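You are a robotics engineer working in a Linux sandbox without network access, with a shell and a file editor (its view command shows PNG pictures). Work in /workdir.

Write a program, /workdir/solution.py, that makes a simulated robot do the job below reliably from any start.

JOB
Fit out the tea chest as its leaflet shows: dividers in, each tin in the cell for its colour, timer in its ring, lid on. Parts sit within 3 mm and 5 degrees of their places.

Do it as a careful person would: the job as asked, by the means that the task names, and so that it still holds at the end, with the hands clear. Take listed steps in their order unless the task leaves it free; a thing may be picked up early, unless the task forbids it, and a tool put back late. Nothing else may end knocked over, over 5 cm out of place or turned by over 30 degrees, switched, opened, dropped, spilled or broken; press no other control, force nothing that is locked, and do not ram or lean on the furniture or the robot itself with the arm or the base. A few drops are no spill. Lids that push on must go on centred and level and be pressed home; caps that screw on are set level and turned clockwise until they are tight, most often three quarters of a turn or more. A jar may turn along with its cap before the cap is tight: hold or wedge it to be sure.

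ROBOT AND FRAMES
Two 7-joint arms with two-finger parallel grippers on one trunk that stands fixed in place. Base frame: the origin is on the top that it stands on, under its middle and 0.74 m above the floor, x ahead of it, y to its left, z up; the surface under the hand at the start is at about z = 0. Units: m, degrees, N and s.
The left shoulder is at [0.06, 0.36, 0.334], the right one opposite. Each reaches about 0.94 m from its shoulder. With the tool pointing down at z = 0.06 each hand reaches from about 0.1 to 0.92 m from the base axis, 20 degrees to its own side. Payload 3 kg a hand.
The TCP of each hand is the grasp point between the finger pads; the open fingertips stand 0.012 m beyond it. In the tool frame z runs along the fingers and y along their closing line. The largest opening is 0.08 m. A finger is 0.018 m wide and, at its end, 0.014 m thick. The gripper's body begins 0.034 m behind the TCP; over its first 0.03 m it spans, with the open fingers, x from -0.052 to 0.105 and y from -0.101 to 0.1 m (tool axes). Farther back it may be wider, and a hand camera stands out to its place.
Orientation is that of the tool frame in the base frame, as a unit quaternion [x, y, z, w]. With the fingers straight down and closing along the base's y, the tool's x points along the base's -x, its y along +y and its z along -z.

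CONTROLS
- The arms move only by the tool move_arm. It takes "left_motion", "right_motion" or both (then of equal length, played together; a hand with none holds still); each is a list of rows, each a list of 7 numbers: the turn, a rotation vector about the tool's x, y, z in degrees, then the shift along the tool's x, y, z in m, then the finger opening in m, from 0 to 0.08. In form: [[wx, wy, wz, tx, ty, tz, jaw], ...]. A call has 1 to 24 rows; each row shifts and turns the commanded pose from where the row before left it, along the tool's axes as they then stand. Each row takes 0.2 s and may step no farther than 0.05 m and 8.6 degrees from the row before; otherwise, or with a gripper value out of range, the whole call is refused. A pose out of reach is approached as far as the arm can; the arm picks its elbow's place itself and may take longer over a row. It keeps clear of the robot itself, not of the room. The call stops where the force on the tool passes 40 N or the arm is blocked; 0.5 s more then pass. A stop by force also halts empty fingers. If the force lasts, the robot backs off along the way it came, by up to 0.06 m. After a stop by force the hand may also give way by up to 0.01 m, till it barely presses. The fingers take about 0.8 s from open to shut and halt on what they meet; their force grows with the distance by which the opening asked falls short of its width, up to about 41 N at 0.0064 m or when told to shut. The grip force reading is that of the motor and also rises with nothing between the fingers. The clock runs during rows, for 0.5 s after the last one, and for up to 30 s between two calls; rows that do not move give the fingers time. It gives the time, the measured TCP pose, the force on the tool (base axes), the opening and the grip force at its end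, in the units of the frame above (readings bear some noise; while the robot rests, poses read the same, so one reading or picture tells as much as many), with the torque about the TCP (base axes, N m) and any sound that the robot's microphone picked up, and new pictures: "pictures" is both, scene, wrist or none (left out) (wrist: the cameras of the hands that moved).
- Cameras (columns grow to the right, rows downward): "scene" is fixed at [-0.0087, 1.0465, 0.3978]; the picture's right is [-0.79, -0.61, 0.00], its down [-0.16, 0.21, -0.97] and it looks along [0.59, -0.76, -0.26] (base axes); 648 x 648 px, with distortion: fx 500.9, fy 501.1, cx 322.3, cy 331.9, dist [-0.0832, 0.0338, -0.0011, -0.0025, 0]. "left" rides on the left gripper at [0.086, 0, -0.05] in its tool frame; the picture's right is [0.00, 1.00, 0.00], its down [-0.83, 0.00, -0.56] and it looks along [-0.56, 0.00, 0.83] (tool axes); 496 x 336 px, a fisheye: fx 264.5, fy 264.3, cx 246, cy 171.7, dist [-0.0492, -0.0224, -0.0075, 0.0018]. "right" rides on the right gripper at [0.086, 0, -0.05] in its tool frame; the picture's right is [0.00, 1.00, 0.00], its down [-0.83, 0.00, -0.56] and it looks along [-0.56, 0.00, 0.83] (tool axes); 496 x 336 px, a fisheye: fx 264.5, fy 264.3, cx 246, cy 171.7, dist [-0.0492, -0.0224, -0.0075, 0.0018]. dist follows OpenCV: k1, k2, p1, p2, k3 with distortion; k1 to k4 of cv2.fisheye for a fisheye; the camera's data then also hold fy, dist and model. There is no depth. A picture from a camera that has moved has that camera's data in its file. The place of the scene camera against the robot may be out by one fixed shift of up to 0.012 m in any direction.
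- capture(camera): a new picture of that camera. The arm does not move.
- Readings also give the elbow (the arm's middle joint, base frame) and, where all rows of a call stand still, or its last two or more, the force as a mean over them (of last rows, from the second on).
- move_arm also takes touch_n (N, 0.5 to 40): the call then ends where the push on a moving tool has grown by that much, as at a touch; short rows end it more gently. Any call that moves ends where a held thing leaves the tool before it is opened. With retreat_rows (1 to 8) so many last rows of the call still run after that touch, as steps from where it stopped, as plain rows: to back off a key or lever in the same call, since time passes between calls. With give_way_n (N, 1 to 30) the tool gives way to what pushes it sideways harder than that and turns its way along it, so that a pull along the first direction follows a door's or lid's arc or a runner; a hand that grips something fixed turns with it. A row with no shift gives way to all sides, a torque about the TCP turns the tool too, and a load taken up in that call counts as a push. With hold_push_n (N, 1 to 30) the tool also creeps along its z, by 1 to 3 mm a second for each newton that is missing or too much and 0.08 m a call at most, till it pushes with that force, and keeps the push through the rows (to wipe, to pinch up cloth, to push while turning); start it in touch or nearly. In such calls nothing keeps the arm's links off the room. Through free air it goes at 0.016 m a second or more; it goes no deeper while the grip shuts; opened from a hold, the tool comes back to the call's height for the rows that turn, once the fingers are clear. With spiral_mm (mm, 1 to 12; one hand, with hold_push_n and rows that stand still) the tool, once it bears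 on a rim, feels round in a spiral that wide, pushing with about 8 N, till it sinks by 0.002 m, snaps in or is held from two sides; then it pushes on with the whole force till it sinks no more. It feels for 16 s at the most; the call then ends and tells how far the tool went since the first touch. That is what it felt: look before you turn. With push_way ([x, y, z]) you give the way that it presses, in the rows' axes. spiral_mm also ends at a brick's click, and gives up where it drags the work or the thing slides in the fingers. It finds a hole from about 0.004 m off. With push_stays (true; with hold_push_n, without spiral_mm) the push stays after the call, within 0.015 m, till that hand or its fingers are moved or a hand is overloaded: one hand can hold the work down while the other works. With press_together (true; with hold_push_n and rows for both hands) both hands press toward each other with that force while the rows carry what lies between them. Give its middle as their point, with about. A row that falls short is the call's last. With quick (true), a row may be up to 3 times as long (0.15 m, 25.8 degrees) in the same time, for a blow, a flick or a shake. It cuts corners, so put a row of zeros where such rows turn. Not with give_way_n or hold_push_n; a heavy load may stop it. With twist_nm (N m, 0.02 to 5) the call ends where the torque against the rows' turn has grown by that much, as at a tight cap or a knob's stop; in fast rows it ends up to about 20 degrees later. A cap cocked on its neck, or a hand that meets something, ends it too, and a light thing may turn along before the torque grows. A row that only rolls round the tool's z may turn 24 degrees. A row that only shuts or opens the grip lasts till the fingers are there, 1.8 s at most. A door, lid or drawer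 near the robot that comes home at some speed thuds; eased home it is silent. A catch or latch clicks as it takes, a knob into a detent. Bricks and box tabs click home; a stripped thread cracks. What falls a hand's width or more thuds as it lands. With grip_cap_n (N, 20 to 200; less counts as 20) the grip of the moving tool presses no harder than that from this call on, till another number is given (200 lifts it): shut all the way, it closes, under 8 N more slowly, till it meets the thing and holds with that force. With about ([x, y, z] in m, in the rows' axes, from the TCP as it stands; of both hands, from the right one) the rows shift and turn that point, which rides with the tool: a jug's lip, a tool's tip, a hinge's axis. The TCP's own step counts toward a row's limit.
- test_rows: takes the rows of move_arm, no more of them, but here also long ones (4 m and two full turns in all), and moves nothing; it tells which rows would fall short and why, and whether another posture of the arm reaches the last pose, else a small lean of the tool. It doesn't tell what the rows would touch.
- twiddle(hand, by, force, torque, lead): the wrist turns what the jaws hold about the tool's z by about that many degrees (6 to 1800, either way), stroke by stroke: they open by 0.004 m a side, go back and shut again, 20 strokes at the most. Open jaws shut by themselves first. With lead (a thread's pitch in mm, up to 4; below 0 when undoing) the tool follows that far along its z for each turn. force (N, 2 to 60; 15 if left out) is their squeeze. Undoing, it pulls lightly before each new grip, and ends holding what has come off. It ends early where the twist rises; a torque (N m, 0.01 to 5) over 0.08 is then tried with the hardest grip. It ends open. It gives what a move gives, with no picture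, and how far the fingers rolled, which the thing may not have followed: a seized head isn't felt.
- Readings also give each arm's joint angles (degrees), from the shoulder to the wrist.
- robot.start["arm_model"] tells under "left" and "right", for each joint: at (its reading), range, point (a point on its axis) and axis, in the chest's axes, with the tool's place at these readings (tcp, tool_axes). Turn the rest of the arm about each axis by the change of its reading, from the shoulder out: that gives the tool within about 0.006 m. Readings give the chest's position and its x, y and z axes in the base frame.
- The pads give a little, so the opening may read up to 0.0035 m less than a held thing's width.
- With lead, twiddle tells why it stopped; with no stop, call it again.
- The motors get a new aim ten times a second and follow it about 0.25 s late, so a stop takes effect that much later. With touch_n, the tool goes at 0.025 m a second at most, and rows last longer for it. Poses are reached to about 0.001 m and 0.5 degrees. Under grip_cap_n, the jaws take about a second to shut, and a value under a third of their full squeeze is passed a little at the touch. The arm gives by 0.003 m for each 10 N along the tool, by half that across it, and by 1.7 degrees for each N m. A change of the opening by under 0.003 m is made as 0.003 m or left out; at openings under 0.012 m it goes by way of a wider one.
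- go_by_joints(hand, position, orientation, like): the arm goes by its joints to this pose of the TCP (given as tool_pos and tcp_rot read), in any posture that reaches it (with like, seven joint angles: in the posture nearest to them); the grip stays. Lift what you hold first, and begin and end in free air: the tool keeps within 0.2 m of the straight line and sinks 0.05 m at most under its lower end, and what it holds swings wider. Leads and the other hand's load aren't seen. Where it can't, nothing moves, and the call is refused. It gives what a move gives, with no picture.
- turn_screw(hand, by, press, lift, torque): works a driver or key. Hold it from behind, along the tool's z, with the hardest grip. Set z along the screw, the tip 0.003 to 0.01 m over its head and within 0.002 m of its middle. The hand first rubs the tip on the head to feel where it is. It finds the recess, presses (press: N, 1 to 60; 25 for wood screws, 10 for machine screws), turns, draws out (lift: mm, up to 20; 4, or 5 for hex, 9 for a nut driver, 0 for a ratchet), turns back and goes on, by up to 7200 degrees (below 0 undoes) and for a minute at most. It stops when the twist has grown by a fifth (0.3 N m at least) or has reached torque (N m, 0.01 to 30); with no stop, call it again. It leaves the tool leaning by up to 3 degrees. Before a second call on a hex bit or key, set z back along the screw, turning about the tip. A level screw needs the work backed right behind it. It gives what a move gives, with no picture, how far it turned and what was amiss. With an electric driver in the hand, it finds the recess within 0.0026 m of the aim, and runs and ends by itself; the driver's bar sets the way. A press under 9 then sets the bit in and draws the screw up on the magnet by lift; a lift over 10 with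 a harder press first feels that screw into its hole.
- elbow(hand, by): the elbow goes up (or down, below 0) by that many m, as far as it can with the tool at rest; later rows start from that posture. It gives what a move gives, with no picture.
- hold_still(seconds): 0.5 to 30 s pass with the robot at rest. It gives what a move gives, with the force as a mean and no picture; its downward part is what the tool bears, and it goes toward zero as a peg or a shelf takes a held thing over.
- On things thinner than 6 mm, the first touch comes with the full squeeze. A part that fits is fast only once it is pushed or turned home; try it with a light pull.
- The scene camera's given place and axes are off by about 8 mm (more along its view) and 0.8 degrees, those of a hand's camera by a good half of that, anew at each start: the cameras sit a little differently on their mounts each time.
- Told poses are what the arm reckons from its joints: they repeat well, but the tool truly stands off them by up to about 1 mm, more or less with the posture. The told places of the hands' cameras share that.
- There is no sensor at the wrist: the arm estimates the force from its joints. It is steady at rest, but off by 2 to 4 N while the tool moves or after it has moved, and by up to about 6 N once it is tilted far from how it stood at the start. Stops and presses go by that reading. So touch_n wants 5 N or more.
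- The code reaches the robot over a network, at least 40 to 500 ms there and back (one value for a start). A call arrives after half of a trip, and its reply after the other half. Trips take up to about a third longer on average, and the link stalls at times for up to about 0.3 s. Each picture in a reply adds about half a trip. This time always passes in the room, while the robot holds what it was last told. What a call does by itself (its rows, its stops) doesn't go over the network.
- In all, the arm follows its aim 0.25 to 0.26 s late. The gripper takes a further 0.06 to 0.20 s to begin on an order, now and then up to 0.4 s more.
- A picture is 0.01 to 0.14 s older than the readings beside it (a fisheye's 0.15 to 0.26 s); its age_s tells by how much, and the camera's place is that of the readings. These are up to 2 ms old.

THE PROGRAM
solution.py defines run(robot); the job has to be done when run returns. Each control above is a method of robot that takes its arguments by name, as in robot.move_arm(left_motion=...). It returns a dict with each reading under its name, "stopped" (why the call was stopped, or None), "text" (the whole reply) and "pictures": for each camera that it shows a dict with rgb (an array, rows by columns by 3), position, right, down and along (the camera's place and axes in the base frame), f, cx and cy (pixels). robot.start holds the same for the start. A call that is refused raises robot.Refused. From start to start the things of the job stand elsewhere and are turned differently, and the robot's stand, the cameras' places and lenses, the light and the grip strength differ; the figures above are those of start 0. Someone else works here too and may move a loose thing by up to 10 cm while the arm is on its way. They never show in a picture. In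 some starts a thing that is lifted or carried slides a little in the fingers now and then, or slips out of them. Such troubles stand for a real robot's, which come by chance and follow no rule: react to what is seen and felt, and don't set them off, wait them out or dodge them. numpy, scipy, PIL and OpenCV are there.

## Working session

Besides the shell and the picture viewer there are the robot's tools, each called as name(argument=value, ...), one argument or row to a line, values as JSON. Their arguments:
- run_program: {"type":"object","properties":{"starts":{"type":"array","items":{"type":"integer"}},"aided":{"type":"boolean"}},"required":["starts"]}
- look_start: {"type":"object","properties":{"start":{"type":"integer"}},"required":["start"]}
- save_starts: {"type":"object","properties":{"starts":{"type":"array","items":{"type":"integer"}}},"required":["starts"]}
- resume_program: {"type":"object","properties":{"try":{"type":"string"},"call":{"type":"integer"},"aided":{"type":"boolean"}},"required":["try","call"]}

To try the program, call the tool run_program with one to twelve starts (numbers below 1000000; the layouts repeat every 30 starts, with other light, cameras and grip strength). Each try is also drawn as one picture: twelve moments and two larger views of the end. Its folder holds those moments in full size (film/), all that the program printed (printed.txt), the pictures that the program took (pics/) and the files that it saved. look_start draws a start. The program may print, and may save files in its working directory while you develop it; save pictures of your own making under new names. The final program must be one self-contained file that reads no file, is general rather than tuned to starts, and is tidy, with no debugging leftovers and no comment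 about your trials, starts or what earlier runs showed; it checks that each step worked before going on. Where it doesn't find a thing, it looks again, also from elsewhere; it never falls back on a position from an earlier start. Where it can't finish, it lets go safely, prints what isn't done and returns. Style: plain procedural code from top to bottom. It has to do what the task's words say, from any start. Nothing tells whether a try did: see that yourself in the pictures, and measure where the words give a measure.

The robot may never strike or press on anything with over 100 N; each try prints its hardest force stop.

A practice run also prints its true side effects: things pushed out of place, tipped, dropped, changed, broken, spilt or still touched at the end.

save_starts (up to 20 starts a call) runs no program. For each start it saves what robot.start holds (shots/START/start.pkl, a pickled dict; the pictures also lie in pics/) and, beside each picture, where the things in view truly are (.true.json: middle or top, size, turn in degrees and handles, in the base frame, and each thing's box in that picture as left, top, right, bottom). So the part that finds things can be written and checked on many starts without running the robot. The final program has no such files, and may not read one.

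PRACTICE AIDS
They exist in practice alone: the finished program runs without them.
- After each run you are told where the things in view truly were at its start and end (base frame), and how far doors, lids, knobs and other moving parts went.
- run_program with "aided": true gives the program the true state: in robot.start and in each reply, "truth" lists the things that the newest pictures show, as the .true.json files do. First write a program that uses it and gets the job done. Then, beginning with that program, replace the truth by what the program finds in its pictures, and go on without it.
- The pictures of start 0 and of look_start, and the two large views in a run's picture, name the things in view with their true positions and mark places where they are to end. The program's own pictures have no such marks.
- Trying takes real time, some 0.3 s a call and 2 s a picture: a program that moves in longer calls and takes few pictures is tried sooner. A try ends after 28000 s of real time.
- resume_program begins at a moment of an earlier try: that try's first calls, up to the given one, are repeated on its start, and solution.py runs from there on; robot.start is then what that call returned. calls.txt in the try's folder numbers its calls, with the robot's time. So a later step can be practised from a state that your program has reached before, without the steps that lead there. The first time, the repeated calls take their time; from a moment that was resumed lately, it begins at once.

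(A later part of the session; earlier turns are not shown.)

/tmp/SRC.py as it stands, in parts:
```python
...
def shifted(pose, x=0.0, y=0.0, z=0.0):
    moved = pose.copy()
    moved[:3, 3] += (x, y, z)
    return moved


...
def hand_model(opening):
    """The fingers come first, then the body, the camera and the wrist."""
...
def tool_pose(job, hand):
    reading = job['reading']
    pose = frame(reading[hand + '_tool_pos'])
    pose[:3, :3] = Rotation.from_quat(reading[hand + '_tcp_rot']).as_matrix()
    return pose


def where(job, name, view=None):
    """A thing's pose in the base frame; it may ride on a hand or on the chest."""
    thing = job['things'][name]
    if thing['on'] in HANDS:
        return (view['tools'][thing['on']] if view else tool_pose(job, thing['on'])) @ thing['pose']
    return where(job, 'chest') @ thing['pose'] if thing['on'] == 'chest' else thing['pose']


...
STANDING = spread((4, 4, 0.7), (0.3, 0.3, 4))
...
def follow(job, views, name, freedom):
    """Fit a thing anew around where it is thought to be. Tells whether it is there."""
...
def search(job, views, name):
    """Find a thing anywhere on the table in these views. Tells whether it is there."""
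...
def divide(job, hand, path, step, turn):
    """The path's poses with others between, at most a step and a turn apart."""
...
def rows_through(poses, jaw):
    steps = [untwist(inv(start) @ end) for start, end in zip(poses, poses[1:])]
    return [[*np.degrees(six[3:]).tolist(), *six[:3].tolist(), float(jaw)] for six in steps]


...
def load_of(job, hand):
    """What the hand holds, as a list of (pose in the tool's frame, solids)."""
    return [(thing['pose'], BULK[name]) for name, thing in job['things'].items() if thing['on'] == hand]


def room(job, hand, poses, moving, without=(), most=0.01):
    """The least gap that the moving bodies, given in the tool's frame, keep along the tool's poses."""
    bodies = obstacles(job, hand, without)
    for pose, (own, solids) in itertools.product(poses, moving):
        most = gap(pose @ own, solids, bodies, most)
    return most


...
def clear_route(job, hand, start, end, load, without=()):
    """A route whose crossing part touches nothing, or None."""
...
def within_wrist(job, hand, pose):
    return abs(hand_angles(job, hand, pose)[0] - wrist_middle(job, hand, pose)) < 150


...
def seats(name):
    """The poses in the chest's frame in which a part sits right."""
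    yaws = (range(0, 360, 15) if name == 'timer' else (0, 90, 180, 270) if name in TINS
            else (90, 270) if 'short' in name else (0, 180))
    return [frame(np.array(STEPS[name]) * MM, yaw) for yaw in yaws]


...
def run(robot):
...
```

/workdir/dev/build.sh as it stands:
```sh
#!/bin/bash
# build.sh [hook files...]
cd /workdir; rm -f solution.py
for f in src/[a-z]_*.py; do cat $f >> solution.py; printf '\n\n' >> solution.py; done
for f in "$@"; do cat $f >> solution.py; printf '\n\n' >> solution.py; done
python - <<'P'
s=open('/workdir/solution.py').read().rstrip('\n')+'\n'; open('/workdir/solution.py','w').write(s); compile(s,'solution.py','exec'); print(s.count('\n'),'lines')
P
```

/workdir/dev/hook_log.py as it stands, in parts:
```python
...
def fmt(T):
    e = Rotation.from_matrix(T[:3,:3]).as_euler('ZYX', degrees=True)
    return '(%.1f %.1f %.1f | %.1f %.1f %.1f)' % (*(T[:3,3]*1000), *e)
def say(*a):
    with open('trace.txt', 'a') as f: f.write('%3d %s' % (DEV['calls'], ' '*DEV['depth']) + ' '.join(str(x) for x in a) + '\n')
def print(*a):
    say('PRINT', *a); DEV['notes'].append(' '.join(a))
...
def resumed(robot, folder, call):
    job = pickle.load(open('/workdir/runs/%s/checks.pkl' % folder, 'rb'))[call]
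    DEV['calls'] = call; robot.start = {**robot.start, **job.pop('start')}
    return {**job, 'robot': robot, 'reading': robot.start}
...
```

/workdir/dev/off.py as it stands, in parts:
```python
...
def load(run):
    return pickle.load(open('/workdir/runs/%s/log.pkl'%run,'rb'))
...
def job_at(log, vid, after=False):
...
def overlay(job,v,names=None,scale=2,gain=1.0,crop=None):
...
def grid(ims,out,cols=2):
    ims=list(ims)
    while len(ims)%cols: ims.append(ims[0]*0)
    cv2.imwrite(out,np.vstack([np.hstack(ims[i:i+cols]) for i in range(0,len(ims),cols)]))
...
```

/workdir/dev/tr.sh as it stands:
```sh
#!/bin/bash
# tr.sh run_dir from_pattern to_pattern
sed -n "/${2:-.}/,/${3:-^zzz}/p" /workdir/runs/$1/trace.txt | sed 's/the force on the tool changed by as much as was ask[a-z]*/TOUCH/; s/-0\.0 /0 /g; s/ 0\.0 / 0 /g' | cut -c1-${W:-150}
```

run_program(
  starts=[0,25],
  aided=true,
)

```text
start 0: the program ran to its end; ended at 1134 s after 592 calls; force stops 0; side effects: none; picture: runs/013_start0/film.png
truly, at the start (base frame, m): tea chest middle [0.326, 0.045, 0.031], turned -96.0 degrees; short divider middle [0.253, -0.255, 0.029], turned 13.0 degrees; short divider middle [0.301, -0.243, 0.029], turned 13.0 degrees; red tea tin middle [0.446, 0.476, 0.041], turned 137.0 degrees; green tea tin middle [0.358, 0.447, 0.041], turned -23.0 degrees; blue tea tin middle [0.457, 0.341, 0.041], turned 103.0 degrees; yellow tea tin middle [0.261, 0.39, 0.041], turned -148.0 degrees; black tea tin middle [0.371, 0.309, 0.041], turned -80.0 degrees; orange tea tin middle [0.278, 0.292, 0.041], turned -80.0 degrees; sand timer middle [0.375, -0.389, 0.039], turned 2.0 degrees; tea chest lid middle [0.412, -0.251, 0.034], turned -77.0 degrees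; tea chest leaflet middle [0.572, 0.041, 0.133], turned -89.0 degrees; parts tray middle [0.363, 0.37, 0.007], turned -80.0 degrees; parts tray middle [0.338, -0.278, 0.01], turned -77.0 degrees; filter jug lid middle [0.93, 0.04, 0.393], turned 40.0 degrees; water filter jug middle [0.946, 0.054, 0.225], turned 40.0 degrees
truly, at the end (base frame, m): tea chest middle [0.326, 0.045, 0.031], turned -96.0 degrees; sand timer middle [0.315, -0.055, 0.045], turned 101.0 degrees; tea chest lid middle [0.329, 0.068, 0.084], turned -96.0 degrees; parts tray middle [0.363, 0.37, 0.007], turned -80.0 degrees
4 setbacks; ['The chest is fitted out.']

start 25: the program ran to its end; ended at 554 s after 2006 calls; force stops 0; side effects: none; picture: runs/013_start25/film.png
truly, at the start (base frame, m): tea chest middle [0.317, 0.05, 0.031], turned -87.0 degrees; long divider middle [0.184, -0.328, 0.029], turned -78.0 degrees; short divider middle [0.224, -0.277, 0.029], turned 12.0 degrees; short divider middle [0.273, -0.266, 0.029], turned 12.0 degrees; red tea tin middle [0.428, 0.49, 0.041], turned 141.0 degrees; green tea tin middle [0.299, 0.495, 0.041], turned -118.0 degrees; blue tea tin middle [0.429, 0.363, 0.041], turned -80.0 degrees; yellow tea tin middle [0.208, 0.391, 0.041], turned -58.0 degrees; black tea tin middle [0.336, 0.347, 0.041], turned -80.0 degrees; orange tea tin middle [0.244, 0.331, 0.041], turned -80.0 degrees; sand timer middle [0.272, -0.389, 0.039], turned -78.0 degrees; tea chest lid middle [0.383, -0.275, 0.034], turned -78.0 degrees; tea chest leaflet middle [0.548, 0.014, 0.133], turned -90.0 degrees; filter hopper middle [0.88, 0.04, 0.313], turned 40.0 degrees; water filter jug middle [0.896, 0.054, 0.225],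 turned 40.0 degrees; parts tray middle [0.33, 0.408, 0.007], turned -80.0 degrees
truly, at the end (base frame, m): tea chest middle [0.317, 0.05, 0.031], turned -87.0 degrees; long divider middle [0.184, -0.328, 0.029], turned -78.0 degrees; short divider middle [0.224, -0.277, 0.029], turned 12.0 degrees; short divider middle [0.273, -0.266, 0.029], turned 12.0 degrees; red tea tin middle [0.428, 0.49, 0.041], turned 141.0 degrees; green tea tin middle [0.299, 0.495, 0.041], turned -118.0 degrees; blue tea tin middle [0.429, 0.363, 0.041], turned -80.0 degrees; yellow tea tin middle [0.208, 0.391, 0.041], turned -58.0 degrees; black tea tin middle [0.336, 0.347, 0.041], turned -80.0 degrees; orange tea tin middle [0.244, 0.331, 0.041], turned -80.0 degrees; sand timer middle [0.272, -0.389, 0.039], turned -78.0 degrees; tea chest lid middle [0.383, -0.275, 0.034], turned -78.0 degrees; parts tray middle [0.33, 0.408, 0.007], turned -80.0 degrees
8 setbacks; ['Not done: long divider, first short divider, second short divider, red tin, green tin, blue tin, yellow tin, black tin, orange tin, timer, lid']
```

```bash
cd /workdir && W=140 dev/tr.sh 013_start0 . "> green"; echo; W=140 dev/tr.sh 013_start25 . "> long divider 2"
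```

```text
  7 joints right took 2.2 s [-44.2, -38.4, -0.7, 153.1, -0.7, 65.3, -44.4]
  7 > long divider 0 t=16 real 17
 16  search [10, 13, 16] chest 0.76 (330.3 70.2 1.2 | -96.4 0.6 -0.0)
 16  search [10, 13, 16] leaflet 0.75 (571.1 44.1 4.5 | -89.3 0.1 -0.1)
 25  calibrate [10, 13, 16, 19, 22, 25] 2166 0.76 mount(-2.1 -0.8 -0.7 | -0.1 -0.1 0.1)
 34  search [28, 31, 34] red tin 0.92 (445.6 476.8 3.2 | 47.0 0.3 0.5)
 34  search [28, 31, 34] green tin 0.88 (357.6 447.7 3.7 | 67.2 -0.1 -0.2)
 34  search [28, 31, 34] blue tin 0.91 (456.0 342.4 3.8 | 13.3 0.3 1.8)
 34  search [28, 31, 34] yellow tin 0.70 (259.3 390.6 2.6 | 32.1 1.6 0.1)
 34  search [28, 31, 34] black tin 0.90 (369.0 309.1 3.9 | 9.9 1.0 -0.3)
 34  search [28, 31, 34] orange tin 0.90 (278.1 293.6 3.3 | 10.6 -1.3 0.5)
 37  joints left took 2.2 s [-44.3, -38.6, -0.6, 153.3, -0.5, 65.1, -44.7]
 42  travel FAILED right (445.8 106.8 334.3 | -150.0 -56.0 180.0)
 57  calibrate [41, 45, 48, 51, 54, 57] 2464 0.82 mount(6.2 5.4 4.8 | -0.1 0.1 0.0)
 67  search [61, 64, 67] lid 0.87 (411.3 -250.5 3.8 | 103.4 -0.1 -0.5)
 67  search [61, 64, 67] long divider 0.77 (212.9 -307.2 2.8 | 103.3 0.1 0.1)
 67  search [61, 64, 67] first short divider 0.95 (300.8 -243.4 3.0 | 103.3 0 -0.1)
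 67  search [61, 64, 67] second short divider 0.91 (251.9 -254.3 3.0 | 103.2 0 0.2)
 67  search [61, 64, 67] timer 0.60 (374.9 -389.4 3.0 | 0.3 0.1 -0.2)
 67  - pick_up
 99  plan_grasp right s70 [103.  32.   0.] open 0.022
103  fit [103] long divider 0.89 x1 d(-0.8 -0.8 0 | 0 0 0.0)
105  fit [105] long divider 0.92 x2 d(1.8 -0.1 0 | 0 0.0 0.0)
107  set_jaw 0.0040
108  - line_up
110  travel FAILED right (300.0 -600.0 340.0 | 180.0 0 180.0)
113  !! move_arm right None {'right hand out of reach, approached as far as the arm can': "row 5 (row 5: the arm would meet the robot's body
113  move short right by (-185.7 7.5 -114.7 | 0 0 0.0) (527.9 -16.2 294.8 | -160.8 0.5 0.3)
114  joints right took 3.1 s [-44.2, -38.4, -0.8, 153.2, -0.5, 65.2, -44.9]
114  PRINT long divider: there is no way to the seat of the long divider
114 > long divider 1 t=228 real 356
114  - line_up
124  fit [119, 122] chest 0.89 x1 d(0.0 0.3 -1.0 | 0 -0.3 0.1)
124  fit [119, 122] long divider 0.86 x1 d(-0.9 -0.3 0.1 | -0.1 -0.4 -0.3)
127  fit [127] chest 0.97 x1 d(0 0 0.0 | 0 0 -0.1)
136  settle (-0.5 0.1 65.4 | -179.9 -0.1 -0.2)
136  - lower
140  !! move_arm right stopped in row 12 (right hand): the force on the t  [-1.1, 1.9, -1.6] [0.3358, 0.1403, 0.0575] 0.004
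140  move short right by (-0.6 0 -0.4 | -0.1 -0.1 -0.2) (-1.1 -0.2 9.9 | -179.9 -0.1 0.0)
140  lower (-1.1 -0.2 9.9 | -179.9 -0.1 0.0) F [-1.1, 1.9, -1.6]
142  - check
145  fit [145] chest 0.78 x6 d(-0.1 -0.3 0.3 | 0 0.0 0.0)
145  fit [145] long divider 0.96 x1 d(0.0 0.4 -0.1 | -0.1 0 -0.7)
145 > first short divider 0 t=299 real 534
145  - pick_up
149  plan_grasp right s27 [103.  25.  -0.] open 0.022
152  fit [152] first short divider 0.94 x1 d(0.9 -1.0 0 | 0.1 0 0.0)
154  fit [154] first short divider 0.95 x2 d(-0.1 0.2 0 | 0 0 0.0)
156  set_jaw 0.0036
157  - line_up
166  fit [161, 164] chest 0.90 x1 d(-0.4 0 -0.1 | 0 -0.2 -0.1)
166  fit [161, 164] first short divider 0.86 x1 d(-0.2 -1.0 -0.3 | 0.3 0.7 -0.8)
169  fit [169] chest 0.90 x1 d(0.2 0.2 -0.1 | 0 -0.1 -0.0)
176  settle (-30.1 -0.4 64.9 | -90.3 -0.2 -0.0)
176  - lower
181  lower (-30.1 -1.4 11.4 | -90.0 0 -0.2) F [-0.4, 1.0, -0.4]
183  - check
187  fit [187] chest 0.77 x6 d(0.2 -0.1 0.2 | 0.1 0.2 0.1)
187  fit [187] first short divider 0.75 x1 d(0.0 0.3 -0.1 | 0.1 0 -0.2)
187 > second short divider 0 t=396 real 708
187  - pick_up
190  joints right took 2.2 s [-44.1, -38.6, -0.9, 153.4, -0.5, 65.0, -44.6]
192  plan_grasp right s27 [103.  25.   0.] open 0.022
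195  fit [195] second short divider 0.72 x6 d(0 -1.2 0.1 | 0.1 0 0.0)
197  fit [197] second short divider 0.82 x1 d(-0.3 -0.7 -0.2 | 0 0 -0.9)
199  set_jaw 0.0040
200  - line_up
209  fit [204, 207] chest 0.92 x1 d(0.1 -0.3 -0.7 | 0 -0.2 -0.0)
209  fit [204, 207] second short divider 0.85 x1 d(0 -0.2 -0.5 | 0.2 0.4 -0.5)
212  fit [212] chest 0.89 x1 d(0.1 0.2 0 | 0 0 -0.0)
219  settle (30.3 -0.2 65.2 | -90.2 0 -0.0)
219  - lower
224  lower (31.1 -2.3 9.6 | -90.4 -0.3 0.2) F [3.4, 3.4, 1.4]
226  - check
230  fit [230] chest 0.76 x6 d(0.5 -0.3 0.2 | -0.2 0.2 0.1)
230  fit [230] second short divider 0.66 x1 d(0 0.4 -0.1 | 0 0.0 -0.2)
230 > red tin 0 t=497 real 883
230  - pick_up
234  plan_grasp left s0 [47. 10.  1.] open 0.052
237  fit [237] red tin 0.89 x1 d(-0.2 -0.2 0.3 | -0.2 -0.1 0.0)
239  fit [239] red tin 0.93 x1 d(-0.1 -0.4 0 | 0.2 -0.2 -0.1)
241  set_jaw 0.0331
242  - line_up
247  fit [247] chest 0.85 x1 d(-0.2 -0.6 0.5 | -0.4 0 -0.1)
247  fit [247] red tin 0.91 x1 d(0.0 -0.7 0.2 | -0.4 -0.1 -0.6)
250  fit [250] chest 0.90 x1 d(0.3 -0.3 -0.3 | -0.1 0 -0.1)
250  fit [250] red tin 0.93 x1 d(0.3 -0.1 0.1 | 0 -0.1 -0.1)
251  settle (-60.1 29.7 65.7 | 0.1 0 -0.2)
251  - lower
252  !! move_arm left stopped in row 21 (left hand): the force on the to  [0.2, -1.8, 0.0] [0.3652, 0.1252, 0.0818] 0.0331
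252  move short left by (0.6 0.1 -0.5 | 0 0 -0.2) (-60.7 30.4 10.6 | 0.1 0 -0.0)
252  lower (-60.7 30.4 10.6 | 0.1 0 -0.0) F [0.2, -1.8, 0.0]
254  - check
257  fit [257] chest 0.75 x6 d(-1.1 0.6 0.5 | 0.2 -0.1 -0.0)
257  agreement [257] red tin fill 0.98 spill 0.08
257 > green tin 0 t=549 real 961
257  - pick_up
261  plan_grasp left s0 [-23.  10.   0.] open 0.052
264  fit [264] green tin 0.85 x1 d(-0.8 -0.8 0 | 0.1 0 0.1)
266  fit [266] green tin 0.95 x1 d(0.1 0 -0.1 | 0.1 0 0.0)
268  set_jaw 0.0331
269  - line_up
273  fit [273] chest 0.96 x1 d(1.0 -0.2 0 | -0.1 -0.1 0.1)
273  fit [273] green tin 0.96 x1 d(-1.1 -0.7 0 | -0.1 0.4 -0.1)
276  fit [276] chest 0.93 x1 d(0.1 -0.1 0 | 0.1 -0.1 -0.0)
276  fit [276] green tin 0.92 x1 d(-0.2 0 0.2 | -0.1 -0.3 -0.1)
278  settle (0.4 30.1 65.0 | 90.1 -0.1 0.2)
278  - lower
279  !! move_arm left stopped in row 20 (left hand): the force on the to  [0.3, -0.1, 0.7] [0.3587, 0.066, 0.0822] 0.0331
279  move short left by (0.1 -0.2 -0.1 | 0 0.0 -0.0) (-0.1 30.1 10.1 | 90.1 -0.1 0.2)
279  lower (-0.1 30.1 10.1 | 90.1 -0.1 0.2) F [0.3, -0.1, 0.7]
281  - check
284  fit [284] chest 0.80 x1 d(-0.9 0 0.3 | -0.1 0 -0.1)
284  agreement [284] green tin fill 0.97 spill 0.06
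284 > blue tin 0 t=600 real 1040
284  - pick_up
288  plan_grasp left s0 [14. 10.  2.] open 0.052
291  fit [291] blue tin 0.78 x6 d(0.3 -0.4 -0.1 | -0.2 0 0.0)
293  fit [293] blue tin 0.80 x6 d(0.2 -0.4 -0.1 | 0.3 0.1 -0.1)
295  set_jaw 0.0331
296  - line_up
301  fit [301] chest 0.98 x1 d(0.3 0.1 -0.3 | 0.1 0.1 0.2)
301  fit [301] blue tin 0.99 x1 d(1.1 -2.9 0.7 | -0.4 -0.6 -1.1)
304  fit [304] chest 0.96 x1 d(0.5 -0.1 -0.1 | 0 0.0 0.0)
304  fit [304] blue tin 0.92 x1 d(-0.2 -0.3 -0.1 | -0.1 0.1 -0.1)
310  settle (60.3 29.8 65.4 | -0.1 0.2 -0.1)
310  - lower
311  lower (60.4 29.4 9.5 | -0.1 0.2 -0.1) F [0.4, -1.5, -0.6]
313  - check
316  fit [316] chest 0.82 x1 d(-1.0 0.4 0.2 | -0.1 0 -0.1)
316  agreement [316] blue tin fill 0.96 spill 0.05
316 > yellow tin 0 t=658 real 1118
316  - pick_up
319  joints left took 1.6 s [-44.1, -38.5, -0.8, 153.2, -0.5, 65.2, -44.5]
355  plan_grasp left s0 [32. 27.  0.] open 0.052
358  fit [358] yellow tin 0.57 x6 d(0.6 -0.6 0.3 | 0 0 -0.0)
360  fit [360] yellow tin 0.63 x6 d(-0.3 -0.1 0.1 | -0.1 -0.2 0.0)
362  set_jaw 0.0331
363  - line_up
368  fit [368] chest 0.67 x6 d(0.6 -0.5 0.6 | -0.1 0 0.1)
368  fit [368] yellow tin 0.91 x1 d(1.1 -0.8 0.9 | -0.4 -1.3 -0.4)
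371  fit [371] chest 0.69 x6 d(0.2 -0.3 0.1 | -0.1 -0.1 0.1)
371  fit [371] yellow tin 0.95 x1 d(0.0 -0.5 0.1 | 0.3 0 -0.3)
372  settle (-60.0 -30.3 64.7 | -0.1 0.1 -0.1)
372  - lower
373  lower (-59.6 -31.3 9.3 | 0.1 0.1 -0.1) F [0.8, -2.2, -1.1]
375  - check
378  fit [378] chest 0.74 x6 d(-0.6 1.0 0 | 0.2 0 -0.1)
378  agreement [378] yellow tin fill 0.99 spill 0.13
378 > black tin 0 t=726 real 1229
378  - pick_up
382  plan_grasp left s0 [10. 11. -0.] open 0.052
385  fit [385] black tin 0.89 x1 d(0.5 -0.6 -0.3 | 0.2 -0.2 -0.0)
387  fit [387] black tin 0.88 x1 d(0.2 0.1 0.1 | 0 -0.1 0.0)
389  set_jaw 0.0331
390  - line_up
395  fit [395] chest 0.90 x1 d(0.5 -0.5 0 | 0 0.1 0.1)
395  fit [395] black tin 0.79 x9 d(1.3 -0.3 0.3 | -0.1 -1.3 0.6)
398  fit [398] chest 0.93 x1 d(0.4 0 -0.3 | 0 -0.1 0.1)
398  fit [398] black tin 0.79 x9 d(0.4 -0.5 0 | 0 -0.2 -0.2)
399  settle (0.3 -29.9 65.0 | 0.2 0.1 -0.1)
399  - lower
400  lower (0.6 -30.3 10.8 | 0.2 0.1 -0.1) F [0.6, -1.5, -1.4]
402  - check
405  fit [405] chest 0.77 x6 d(-1.1 0.5 0 | 0 0 -0.1)
405  agreement [405] black tin fill 0.75 spill 0.05
405 > orange tin 0 t=780 real 1317
405  - pick_up
443  plan_grasp left s0 [11. 24.  1.] open 0.052
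446  fit [446] orange tin 0.71 x6 d(0.2 -0.7 0.5 | -0.8 0.2 0.0)
448  fit [448] orange tin 0.83 x1 d(-0.4 0 0.3 | 0.4 0.2 -0.1)
450  set_jaw 0.0331
451  - line_up
456  fit [456] chest 0.93 x1 d(1.2 -0.1 -0.2 | -0.1 0.1 0.1)
456  fit [456] orange tin 0.93 x1 d(0.6 -1.4 0 | -0.4 0.5 -0.9)
459  fit [459] chest 0.79 x6 d(-0.2 -0.5 -0.2 | 0 0 0.0)
459  fit [459] orange tin 0.98 x1 d(-0.3 -0.1 -0.3 | 0.2 -0.2 0.3)
467  settle (60.5 -29.7 65.0 | -0.1 0 0.0)
467  - lower
468  lower (60.5 -30.9 11.4 | -0.1 0 0.0) F [0.1, -2.2, -1.4]
470  - check
473  fit [473] chest 0.74 x6 d(-0.9 0.4 0.1 | 0.1 0 -0.1)
473  agreement [473] orange tin fill 0.83 spill 0.04
473 > timer 0 t=856 real 1436
473  - pick_up
476  joints left took 1.6 s [-44.0, -38.4, -0.9, 153.1, -0.5, 65.3, -44.5]
478  plan_grasp right s0 [ 0. 10. -0.] open 0.044
481  fit [481] timer 0.82 x1 d(0.9 0 0.5 | -0.1 0 0.0)
483  fit [483] timer 0.82 x1 d(0 0.3 0.2 | 0.2 -0.1 0.0)
485  set_jaw 0.0245
486  - line_up
490  fit [490] chest 0.86 x1 d(0.1 0.1 -0.5 | 0.3 0.5 -0.2)
490  fit [490] timer 0.71 x9 d(1.4 0.3 -4.2 | 0.1 5.9 1.2)
493  fit [493] chest 0.75 x6 d(-0.1 -0.4 -0.2 | 0 0.0 -0.0)
493  fit [493] timer 0.69 x9 d(1.0 -0.3 3.7 | -0.2 -7.5 -1.1)
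496  settle (123.8 0.2 27.2 | -165.0 0 -0.2)
496  - lower
497  lower (124.3 0.1 10.3 | -165.0 0 -0.2) F [-0.8, 0.0, -2.4]
499  - check
502  fit [502] chest 0.72 x6 d(0.5 0.5 0.1 | -0.1 0 0.1)
502  agreement [502] timer fill 0.74 spill 0.03
502 > lid 0 t=913 real 1523
502  - pick_up
506  plan_grasp right s0 [13. 10.  0.] open 0.046
509  fit [509] lid 0.76 x6 d(-0.5 -1.6 -0.3 | -0.1 0.1 0.2)
511  fit [511] lid 0.83 x1 d(0.1 -0.2 0.2 | 0.1 0 0.1)
513  set_jaw 0.0274
514  - line_up
523  fit [518, 521] chest 0.81 x2 d(-0.3 -0.2 0 | -0.1 0 0.0)
523  fit [518, 521] lid 0.82 x2 d(-0.5 0.1 0.2 | -0.1 0.2 0.1)
531  settle (0.0 0.2 65.3 | -179.9 0 -0.3)
531  - lower
534  !! move_arm right stopped in row 5 (right hand): the force on the to  [-0.9, 0.3, -1.9] [0.329, 0.0686, 0.1101] 0.0274
534  move short right by (2.0 0 -11.5 | 0 0.1 -0.1) (-0.1 0.4 54.4 | -179.9 0 -0.1)
534  lower (-0.1 0.4 54.4 | -179.9 0 -0.1) F [-0.9, 0.3, -1.9]
536  - check
539  fit [539] chest 0.44 x6 d(1.0 3.5 0 | -1.8 0 -0.0)
539  PRINT lid: the chest is not where it was
539 > lid 1 t=990 real 1648
550  search [544, 547, 550] chest 0.82 (327.7 69.3 -0.6 | -96.1 0 0.2)
553  joints left took 1.6 s [-44.1, -38.5, -0.8, 153.2, -0.6, 65.1, -44.6]
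553  - check
556  fit [556] chest 0.51 x6 d(0.0 0.7 0.1 | 0.3 0 -0.0)
556  PRINT lid: the chest is not where it was
556 > lid 2 t=1036 real 1708
567  search [561, 564, 567] chest 0.86 (327.7 69.4 0 | -96.2 0.1 0.1)
570  joints left took 1.6 s [-44.1, -38.4, -0.9, 153.1, -0.5, 65.3, -44.4]
570  - check
573  fit [573] chest 0.54 x6 d(0.2 0.5 0 | 0.4 0 0.0)
573  PRINT lid: the chest is not where it was
573 > lid 3 t=1082 real 1768
584  search [578, 581, 584] chest 0.82 (327.6 69.3 -0.9 | -96.2 0 0.0)
587  joints left took 1.6 s [-44.3, -38.5, -0.8, 153.3, -0.3, 65.2, -44.8]
587  - check
590  fit [590] chest 0.58 x6 d(0.0 0.4 0 | 0.4 0 -0.0)
590  fit [590] lid 0.62 x1 d(-0.2 -0.5 0.2 | 0 -0.1 -0.1)
592  PRINT The chest is fitted out.
592  end t=1134 real 1838

  4 joints left took 1.5 s [-44.1, -38.5, -0.8, 153.2, -0.5, 65.3, -44.5]
  8 joints right took 2.2 s [-44.0, -38.5, -0.8, 153.3, -0.6, 65.0, -44.7]
  8 > long divider 0 t=17 real 19
 17  search [11, 14, 17] chest 0.83 (312.2 76.5 4.8 | -86.7 0.3 -0.0)
 17  search [11, 14, 17] leaflet 0.73 (544.6 17.7 3.0 | -89.8 0.1 -0.1)
 26  calibrate [11, 14, 17, 20, 23, 26] 2243 0.87 mount(-1.8 3.5 3.1 | 0.1 0.2 -0.3)
 35  search [29, 32, 35] red tin 0.98 (428.3 490.2 4.8 | 49.9 0.8 0.3)
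 35  search [29, 32, 35] green tin 0.87 (298.8 495.6 4.5 | 61.5 0.2 0.6)
 35  search [29, 32, 35] blue tin 1.00 (428.9 362.4 4.9 | 9.6 1.2 -0.2)
 35  search [29, 32, 35] yellow tin 0.65 (208.7 390.1 4.6 | 30.9 0 -0.7)
 35  search [29, 32, 35] black tin 0.96 (336.2 346.7 4.9 | 99.4 0.2 0.6)
 35  search [29, 32, 35] orange tin 0.85 (243.8 332.0 4.2 | 9.4 -0.2 1.2)
 38  joints left took 1.6 s [-44.2, -38.4, -0.8, 153.1, -0.5, 65.4, -44.7]
 43  travel FAILED right (445.8 106.8 334.3 | -150.0 -56.0 180.0)
 58  calibrate [42, 46, 49, 52, 55, 58] 2365 0.88 mount(3.1 1.6 -1.1 | 0.2 0 0.5)
 68  search [62, 65, 68] lid 0.84 (383.9 -276.0 4.5 | 102.2 -0.4 -0.6)
 68  search [62, 65, 68] long divider 0.80 (184.4 -328.9 3.9 | 102.1 0.2 0.0)
 68  search [62, 65, 68] first short divider 0.91 (273.2 -266.0 3.7 | 102.0 0 0.2)
 68  search [62, 65, 68] second short divider 0.92 (224.3 -276.2 3.6 | 102.1 0 0.3)
 68  search [62, 65, 68] timer 0.85 (272.3 -389.1 3.4 | 0.2 0 0.1)
 68  - pick_up
312  PRINT long divider: there is no way to take hold of the long divider
312 > long divider 1 t=171 real 423
312  - pick_up
554  PRINT long divider: there is no way to take hold of the long divider
554 > long divider 2 t=171 real 588
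554  - pick_up
796  PRINT long divider: there is no way to take hold of the long divider
796 > long divider 3 t=171 real 748
796  - pick_up
1038  PRINT long divider: there is no way to take hold of the long divider
1038 > long divider 4 t=171 real 910
1038  - pick_up
1280  PRINT long divider: there is no way to take hold of the long divider
1280 > long divider 5 t=171 real 1070
1280  - pick_up
1522  PRINT long divider: there is no way to take hold of the long divider
1522 > long divider 6 t=171 real 1239
1522  - pick_up
1764  PRINT long divider: there is no way to take hold of the long divider
1764 > long divider 7 t=171 real 1408
1764  - pick_up
2006  PRINT long divider: there is no way to take hold of the long divider
2006  PRINT Not done: long divider, first short divider, second short divider, red tin, green tin, blue tin, yellow tin, black tin, orange t
2006  end t=171 real 1569
```

```bash
cd /workdir && for r in runs/011_*; do echo -n "$r: "; cat $r/printed.txt | grep -m1 "plan_grasp"; done; python - <<'P'
import sys; sys.path.insert(0,'dev')
import glob, json, numpy as np
rows=[]
for s in range(30):
    things={}
    for f in glob.glob('shots/%d/pics/*.true.json'%s):
        d=json.load(open(f))
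        for t in (d if isinstance(d,list) else d.get('things',d)):
            if isinstance(t,dict) and 'centre' in t: things[(t['name'],tuple(t['centre']))]=t
    out=[]
    for (n,c),t in things.items():
        if 'long' in n: out.append('long %s yaw %.0f d=%.3f'%(c[:2],t['yaw'],np.hypot(c[0]-.06,c[1]+.36)))
        if 'tin' in n and np.hypot(c[0]-.06,c[1]-.36)<0.17: out.append('%s d=%.3f'%(n[:3],np.hypot(c[0]-.06,c[1]-.36)))
    print(s,out)
P
python dev/off.py 013_start0:539,chest,lid 013_start0:590,chest,lid 013_start0:581,chest,lid 013_start0:358,yellow_tin
```

```text
runs/011_start0: 109  plan_grasp s70 [103.  39.  -0.] open 0.022
runs/011_start1:  70  plan_grasp s70 [-74.  25.   0.] open 0.022
runs/011_start12: 216  plan_grasp NONE
runs/011_start15:  70  plan_grasp s70 [-76.  25.   0.] open 0.022
runs/011_start18:  68  plan_grasp s40 [-78.  32.   0.] open 0.022
runs/011_start21:  81  plan_grasp s70 [-78.  32.   0.] open 0.022
runs/011_start25: 119  plan_grasp s86 [102.  46.  -0.] open 0.022
runs/011_start28:  82  plan_grasp s50 [-78.  39.   0.] open 0.022
runs/011_start3:  66  plan_grasp s60 [-71.  25.  -0.] open 0.022
runs/011_start4:  76  plan_grasp s60 [102.  32.  -0.] open 0.022
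runs/011_start5:  70  plan_grasp s70 [-76.  25.   0.] open 0.022
runs/011_start9:  67  plan_grasp s40 [102.  32.  -0.] open 0.022
0 []
1 ['long (0.224, -0.442) yaw -74 d=0.183']
2 ['long (0.232, -0.408) yaw -78 d=0.179']
3 ['long (0.251, -0.408) yaw -71 d=0.197', 'yel d=0.156']
4 []
5 ['long (0.235, -0.409) yaw -76 d=0.182', 'yel d=0.170']
6 ['long (0.216, -0.304) yaw -79 d=0.166']
7 ['long (0.233, -0.41) yaw -77 d=0.180']
8 ['long (0.223, -0.31) yaw -77 d=0.170']
9 []
10 ['long (0.23, -0.239) yaw -73 d=0.209']
11 []
12 ['long (0.212, -0.203) yaw -78 d=0.219']
13 ['long (0.228, -0.423) yaw -76 d=0.179']
14 ['long (0.233, -0.298) yaw -77 d=0.184']
15 ['long (0.233, -0.382) yaw -75 d=0.174']
16 ['long (0.215, -0.3) yaw -77 d=0.166']
17 []
18 ['long (0.218, -0.401) yaw -78 d=0.163']
19 ['long (0.223, -0.342) yaw -74 d=0.164']
20 ['long (0.216, -0.2) yaw -80 d=0.223']
21 ['long (0.216, -0.344) yaw -78 d=0.157']
22 ['long (0.221, -0.416) yaw -78 d=0.170']
23 ['long (0.22, -0.391) yaw -78 d=0.163', 'yel d=0.167']
24 ['long (0.22, -0.341) yaw -78 d=0.161']
25 ['long (0.184, -0.328) yaw -78 d=0.128', 'yel d=0.151']
26 ['long (0.229, -0.401) yaw -74 d=0.174', 'yel d=0.163']
27 ['long (0.215, -0.392) yaw -79 d=0.158']
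28 ['long (0.22, -0.341) yaw -78 d=0.161']
29 ['long (0.22, -0.241) yaw -78 d=0.199']
```

View /workdir/v/o.png

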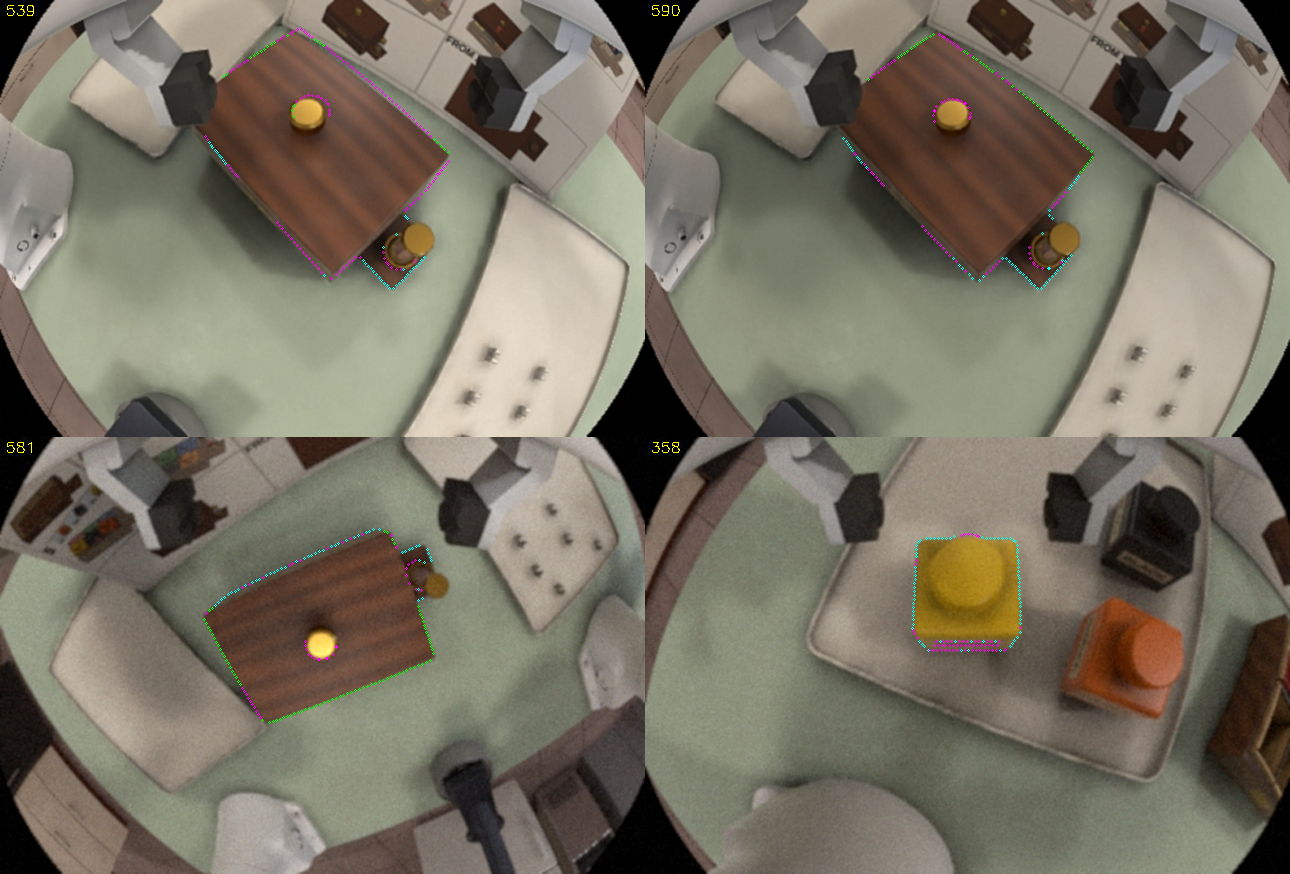

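```bash
cd /workdir && cat > dev/h_x.py <<'E'
def dev_run(robot):
    job = resumed(robot, '013_start0', 108); hand = 'right'; name = 'long divider'
    say(job['reading']['right_joint angles'], job['reading']['right_elbow'], fmt(tool_pose(job, hand)))
    say(job['robot'].start['arm_model']['right'])
    def test(tag, path, step=0.04):
        poses = divide(job, hand, [tool_pose(job, hand), *path], step, 12)[:25]
        say(tag, len(poses), job['robot'].test_rows(right_motion=rows_through(poses, 0.0))['text'][:420].replace('\n', ' '))
    here = tool_pose(job, hand)
    test('up', [shifted(here, z=0.1)], 0.01)
    test('up+x', [shifted(here, z=0.075), shifted(here, 0.15, 0, 0.075)], 0.015)
    test('up+x+y', [shifted(here, z=0.075), shifted(here, 0.1, 0.1, 0.075)], 0.015)
    grip = inv(job['things'][name]['pose'])
    for seat in seats(name):
        end = where(job, 'chest') @ seat @ grip
        path = clear_route(job, hand, here, end, load_of(job, hand), [name])
        say(within_wrist(job, hand, end), room(job, hand, [shifted(end, z=up) for up in (0, 0.015, 0.03)], [(np.eye(4), hand_model(0.012))], [name]), [fmt(p) for p in path or []])
        if path: test('carry', path)
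E
dev/build.sh dev/hook_log.py dev/h_x.py
```

```text
1224 lines
```

resume_program(
  try="013_start0",
  call=108,
  aided=true,
)

```text
start 0: the program ran to its end; ended at 215 s after 5 calls; force stops 0; side effects: teas long is still touched; picture: runs/014_start0/film.png
truly, at the start (base frame, m): tea chest middle [0.326, 0.045, 0.031], turned -96.0 degrees; short divider middle [0.253, -0.255, 0.029], turned 13.0 degrees; short divider middle [0.301, -0.243, 0.029], turned 13.0 degrees; red tea tin middle [0.446, 0.476, 0.041], turned 137.0 degrees; green tea tin middle [0.358, 0.447, 0.041], turned -23.0 degrees; blue tea tin middle [0.457, 0.341, 0.041], turned 103.0 degrees; yellow tea tin middle [0.261, 0.39, 0.041], turned -148.0 degrees; black tea tin middle [0.371, 0.309, 0.041], turned -80.0 degrees; orange tea tin middle [0.278, 0.292, 0.041], turned -80.0 degrees; sand timer middle [0.375, -0.389, 0.039], turned 2.0 degrees; tea chest lid middle [0.412, -0.251, 0.034], turned -77.0 degrees; tea chest leaflet middle [0.572, 0.041, 0.133], turned -89.0 degrees; parts tray middle [0.363, 0.37, 0.007], turned -80.0 degrees; parts tray middle [0.338, -0.278, 0.01], turned -77.0 degrees; filter jug lid middle [0.93, 0.04, 0.393], turned 40.0 degrees; water filter jug middle [0.946, 0.054, 0.225], turned 40.0 degrees
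truly, at the end (base frame, m): tea chest middle [0.326, 0.045, 0.031], turned -96.0 degrees; long divider middle [0.214, -0.307, 0.053], turned -77.0 degrees; short divider middle [0.253, -0.255, 0.029], turned 13.0 degrees; short divider middle [0.301, -0.243, 0.029], turned 13.0 degrees; red tea tin middle [0.446, 0.476, 0.041], turned 137.0 degrees; green tea tin middle [0.358, 0.447, 0.041], turned -23.0 degrees; blue tea tin middle [0.457, 0.341, 0.041], turned 103.0 degrees; yellow tea tin middle [0.261, 0.39, 0.041], turned -148.0 degrees; black tea tin middle [0.371, 0.309, 0.041], turned -80.0 degrees; orange tea tin middle [0.278, 0.292, 0.041], turned -80.0 degrees; sand timer middle [0.375, -0.389, 0.039], turned 2.0 degrees; tea chest lid middle [0.412, -0.251, 0.034], turned -77.0 degrees; parts tray middle [0.338, -0.278, 0.01], turned -77.0 degrees; parts tray middle [0.363, 0.37, 0.007], turned -80.0 degrees
-1 setbacks; []
```

```bash
cd /workdir && cat runs/014_start0/trace.txt; python - <<'P'
import pickle
l=pickle.load(open('/workdir/runs/013_start0/log.pkl','rb'))
for e in l:
    if e[0]=='call' and 66<=e[1]<=118: print(e[1],e[2],e[4],e[9])
P
```

```text
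108 [3.6, -80.5, 109.5, 172.6, 75.6, 78.7, -85.9] [-0.2612, -0.302, 0.3589] (197.7 -238.0 75.4 | -76.7 -32.0 179.8)
108 {'at': [24.66, 2.63, 4.85, 121.59, -0.28, 55.72, 29.6], 'range': [[-164.0, 164.0], [-99.0, 99.0], [-164.0, 164.0], [6.0, 174.0], [-164.0, 164.0], [-33.0, 179.0], [-209.0, 119.0]], 'point': [[0.06, -0.36, 0.0], [0.06, -0.36, 0.0], [0.0732, -0.354, 0.3157], [0.1449, -0.3134, 0.3119], [0.4614, -0.1336, 0.1643], [0.4614, -0.1336, 0.1643], [0.538, -0.09, 0.0574]], 'axis': [[0.0, 0.0, 1.0], [-0.4172, 0.9088, 0.0], [0.0417, 0.0191, 0.9989], [-0.4924, 0.8703, 0.0039], [0.7187, 0.4091, -0.5622], [-0.4949, 0.869, -0.0002], [0.0012, 0.0004, -1.0]], 'slides': [False, False, False, False, False, False, False], 'tcp': [0.5381, -0.09, -0.0426], 'tool_axes': [[-1.0, -0.001, -0.0012], [-0.001, 1.0, 0.0004], [0.0012, 0.0004, -1.0]]}
109 up 12 every row is in reach
110 up+x 17 right hand would fall short: row 15, 16 (row 15: the arm would meet the robot's body; short by 0.007 m and 0.0 degrees; another posture of the arm reaches the last pose)
111 up+x+y 16 right hand would fall short: row 12 (row 12: the arm would meet the robot's body; short by 0.012 m and 0.0 degrees; another posture of the arm reaches the last pose)
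111 False 0.0027809575196741237 ['(197.7 -238.0 148.4 | -76.7 -32.0 179.8)', '(284.5 -161.1 148.4 | -76.7 -32.0 179.8)', '(321.1 -0.8 148.5 | 84.1 -32.4 180.0)', '(321.1 -0.8 148.5 | 84.1 -32.4 180.0)', '(321.1 -0.8 58.3 | 84.1 -32.4 180.0)']
112 carry 24 right hand would fall short: row 5 (row 5: the arm would meet the robot's body; short by 0.033 m and 0.0 degrees; another posture of the arm reaches the last pose)
112 True 0.0027809575196741237 ['(197.7 -238.0 148.4 | -76.7 -32.0 179.8)', '(284.5 -161.1 148.4 | -76.7 -32.0 179.8)', '(335.7 137.8 149.7 | -96.0 -31.4 -180.0)', '(335.7 137.8 149.7 | -96.0 -31.4 -180.0)', '(335.7 137.8 59.5 | -96.0 -31.4 -180.0)']
113 carry 18 right hand would fall short: row 5 (row 5: the arm would meet the robot's body; short by 0.033 m and 0.0 degrees; another posture of the arm reaches the last pose)
113 end t=0 real 197
66 right [0.236, -0.4735, 0.328] [-30.7, -68.8, 6.0, 169.3, -4.4, 81.5, -78.0]
69 right [0.2992, -0.6004, 0.3409] [-48.8, -38.5, 3.3, 153.0, 2.2, 65.5, -47.1]
101 right [0.1979, -0.2393, 0.1098] [9.6, -94.7, 104.9, 173.8, 73.4, 93.8, -89.6]
102 right [0.1979, -0.2393, 0.1097] [9.6, -94.7, 104.9, 173.8, 73.4, 93.8, -89.6]
104 right [0.1976, -0.2396, 0.0762] [4.2, -81.0, 109.8, 172.8, 75.5, 79.2, -85.6]
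106 right [0.1978, -0.2381, 0.051] [1.0, -79.9, 115.5, 170.9, 80.8, 76.4, -85.8]
107 right [0.1978, -0.2381, 0.051] [1.0, -79.9, 115.5, 170.9, 80.8, 76.4, -85.8]
108 right [0.1979, -0.2379, 0.0755] [3.6, -80.5, 109.5, 172.6, 75.6, 78.7, -85.9]
111 right [0.1989, -0.2375, 0.262] [8.7, -84.0, 60.3, 170.5, 27.9, 91.1, -86.2]
112 right [0.1988, -0.2373, 0.3397] [3.0, -85.4, 48.8, 162.3, 16.8, 97.8, -91.2]
113 right [0.2428, -0.3892, 0.3391] [31.2, -80.9, -2.7, 173.8, -33.2, 96.9, -73.4]
114 right [0.2994, -0.6003, 0.3395] [-44.2, -38.4, -0.8, 153.2, -0.5, 65.2, -44.9]
117 right [0.3888, -0.0105, 0.1733] [-10.8, 22.2, 53.5, 124.6, 0.2, 63.5, 40.2]
118 right [0.4008, 0.0727, 0.1495] [3.0, 37.8, 47.3, 107.9, -4.9, 68.1, 47.9]
```

```bash
cd /workdir && cat > /tmp/p.py <<'E'
import sys; sys.path.insert(0,'/workdir/dev')
from off import *
import cProfile, pstats
log=load('013_start0')
job,v=job_at(log,378)
def a():
    follow(job,[v],'chest',{'chest':STANDING})
cProfile.run('a()','/tmp/prof'); pstats.Stats('/tmp/prof').sort_stats('tottime').print_stats(7)
vs=[job_at(log,i)[1] for i in (61,64,67)]; job,_=job_at(log,67)
def b():
    for n in ('lid','long divider','first short divider','timer'): search(job,vs,n)
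cProfile.run('b()','/tmp/prof'); pstats.Stats('/tmp/prof').sort_stats('tottime').print_stats(9)
t=time.time(); job_at(log,378); print('develop x1', time.time()-t)
E
python /tmp/p.py 2>&1 | grep -v "^$" | cut -c1-130; env | grep -i thread; python -c "import cv2; print(cv2.getNumThreads())"
```

```text
Fri Jan  1 21:01:55 2027    /tmp/prof
         219860 function calls (219699 primitive calls) in 0.990 seconds
   Ordered by: internal time
   List reduced from 163 to 7 due to restriction <7>
   ncalls  tottime  percall  cumtime  percall filename:lineno(function)
       23    0.335    0.015    0.669    0.029 SRC:335(cast)
     8759    0.304    0.000    0.304    0.000 {method 'reduce' of 'numpy.ufunc' objects}
       23    0.054    0.002    0.155    0.007 SRC:358(rim_points)
       23    0.028    0.001    0.913    0.040 SRC:377(outline)
       23    0.014    0.001    0.024    0.001 SRC:309(rays)
Fri Jan  1 21:02:07 2027    /tmp/prof
         2013114 function calls in 11.421 seconds
   Ordered by: internal time
   List reduced from 213 to 9 due to restriction <9>
   ncalls  tottime  percall  cumtime  percall filename:lineno(function)
     1389    4.927    0.004    4.927    0.004 {filter2D}
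      552    1.523    0.003    2.651    0.005 SRC:335(cast)
    42418    0.854    0.000    0.854    0.000 {method 'reduce' of 'numpy.ufunc' objects}
     3315    0.531    0.000    0.645    0.000 SRC:302(project)
     2785    0.231    0.000    0.231    0.000 SRC:72(apply)
      540    0.227    0.000    0.631    0.001 SRC:358(rim_points)
      540    0.220    0.000    3.434    0.006 SRC:377(outline)
     1695    0.199    0.000    0.199    0.000 {remap}
     3867    0.125    0.000    0.125    0.000 {built-in method numpy._core._multiarray_umath.interp}
develop x1 0.10959696769714355
2
```

```bash
cd /workdir && cat > dev/zoom.py <<'E'
from off import *
# zoom.py scale crop cols run:id,name ...
ims=[]; logs={}
for a in sys.argv[4:]:
    run,rest=a.split(':'); vid,*names=rest.split(','); names=[n.replace('_',' ') for n in names]
    if run not in logs: logs[run]=load(run)
    log=logs[run]; job,v=job_at(log,int(vid))
    for f in log:
        if f[0]=='fit' and int(vid) in [i for i,_ in f[1]] and names[0] in f[4] and names[0] in f[2]:
            job['things'],job['mount']=f[2],f[3]; v['sway']=dict(f[1])[int(vid)]
    ims.append(overlay(job,v,names,float(sys.argv[1]),crop=int(sys.argv[2])))
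grid(ims,'/workdir/v/o.png',int(sys.argv[3]))
E
python dev/zoom.py 3 300 4 013_start0:28,yellow_tin 013_start0:31,yellow_tin 013_start0:34,yellow_tin 013_start0:360,yellow_tin 013_start0:61,timer 013_start0:64,timer 013_start0:67,timer 013_start0:481,timer; cp v/o.png v/o1.png;  python dev/zoom.py 3 500 2 013_start0:490,timer 013_start0:493,timer
```

```text
(no output)
```

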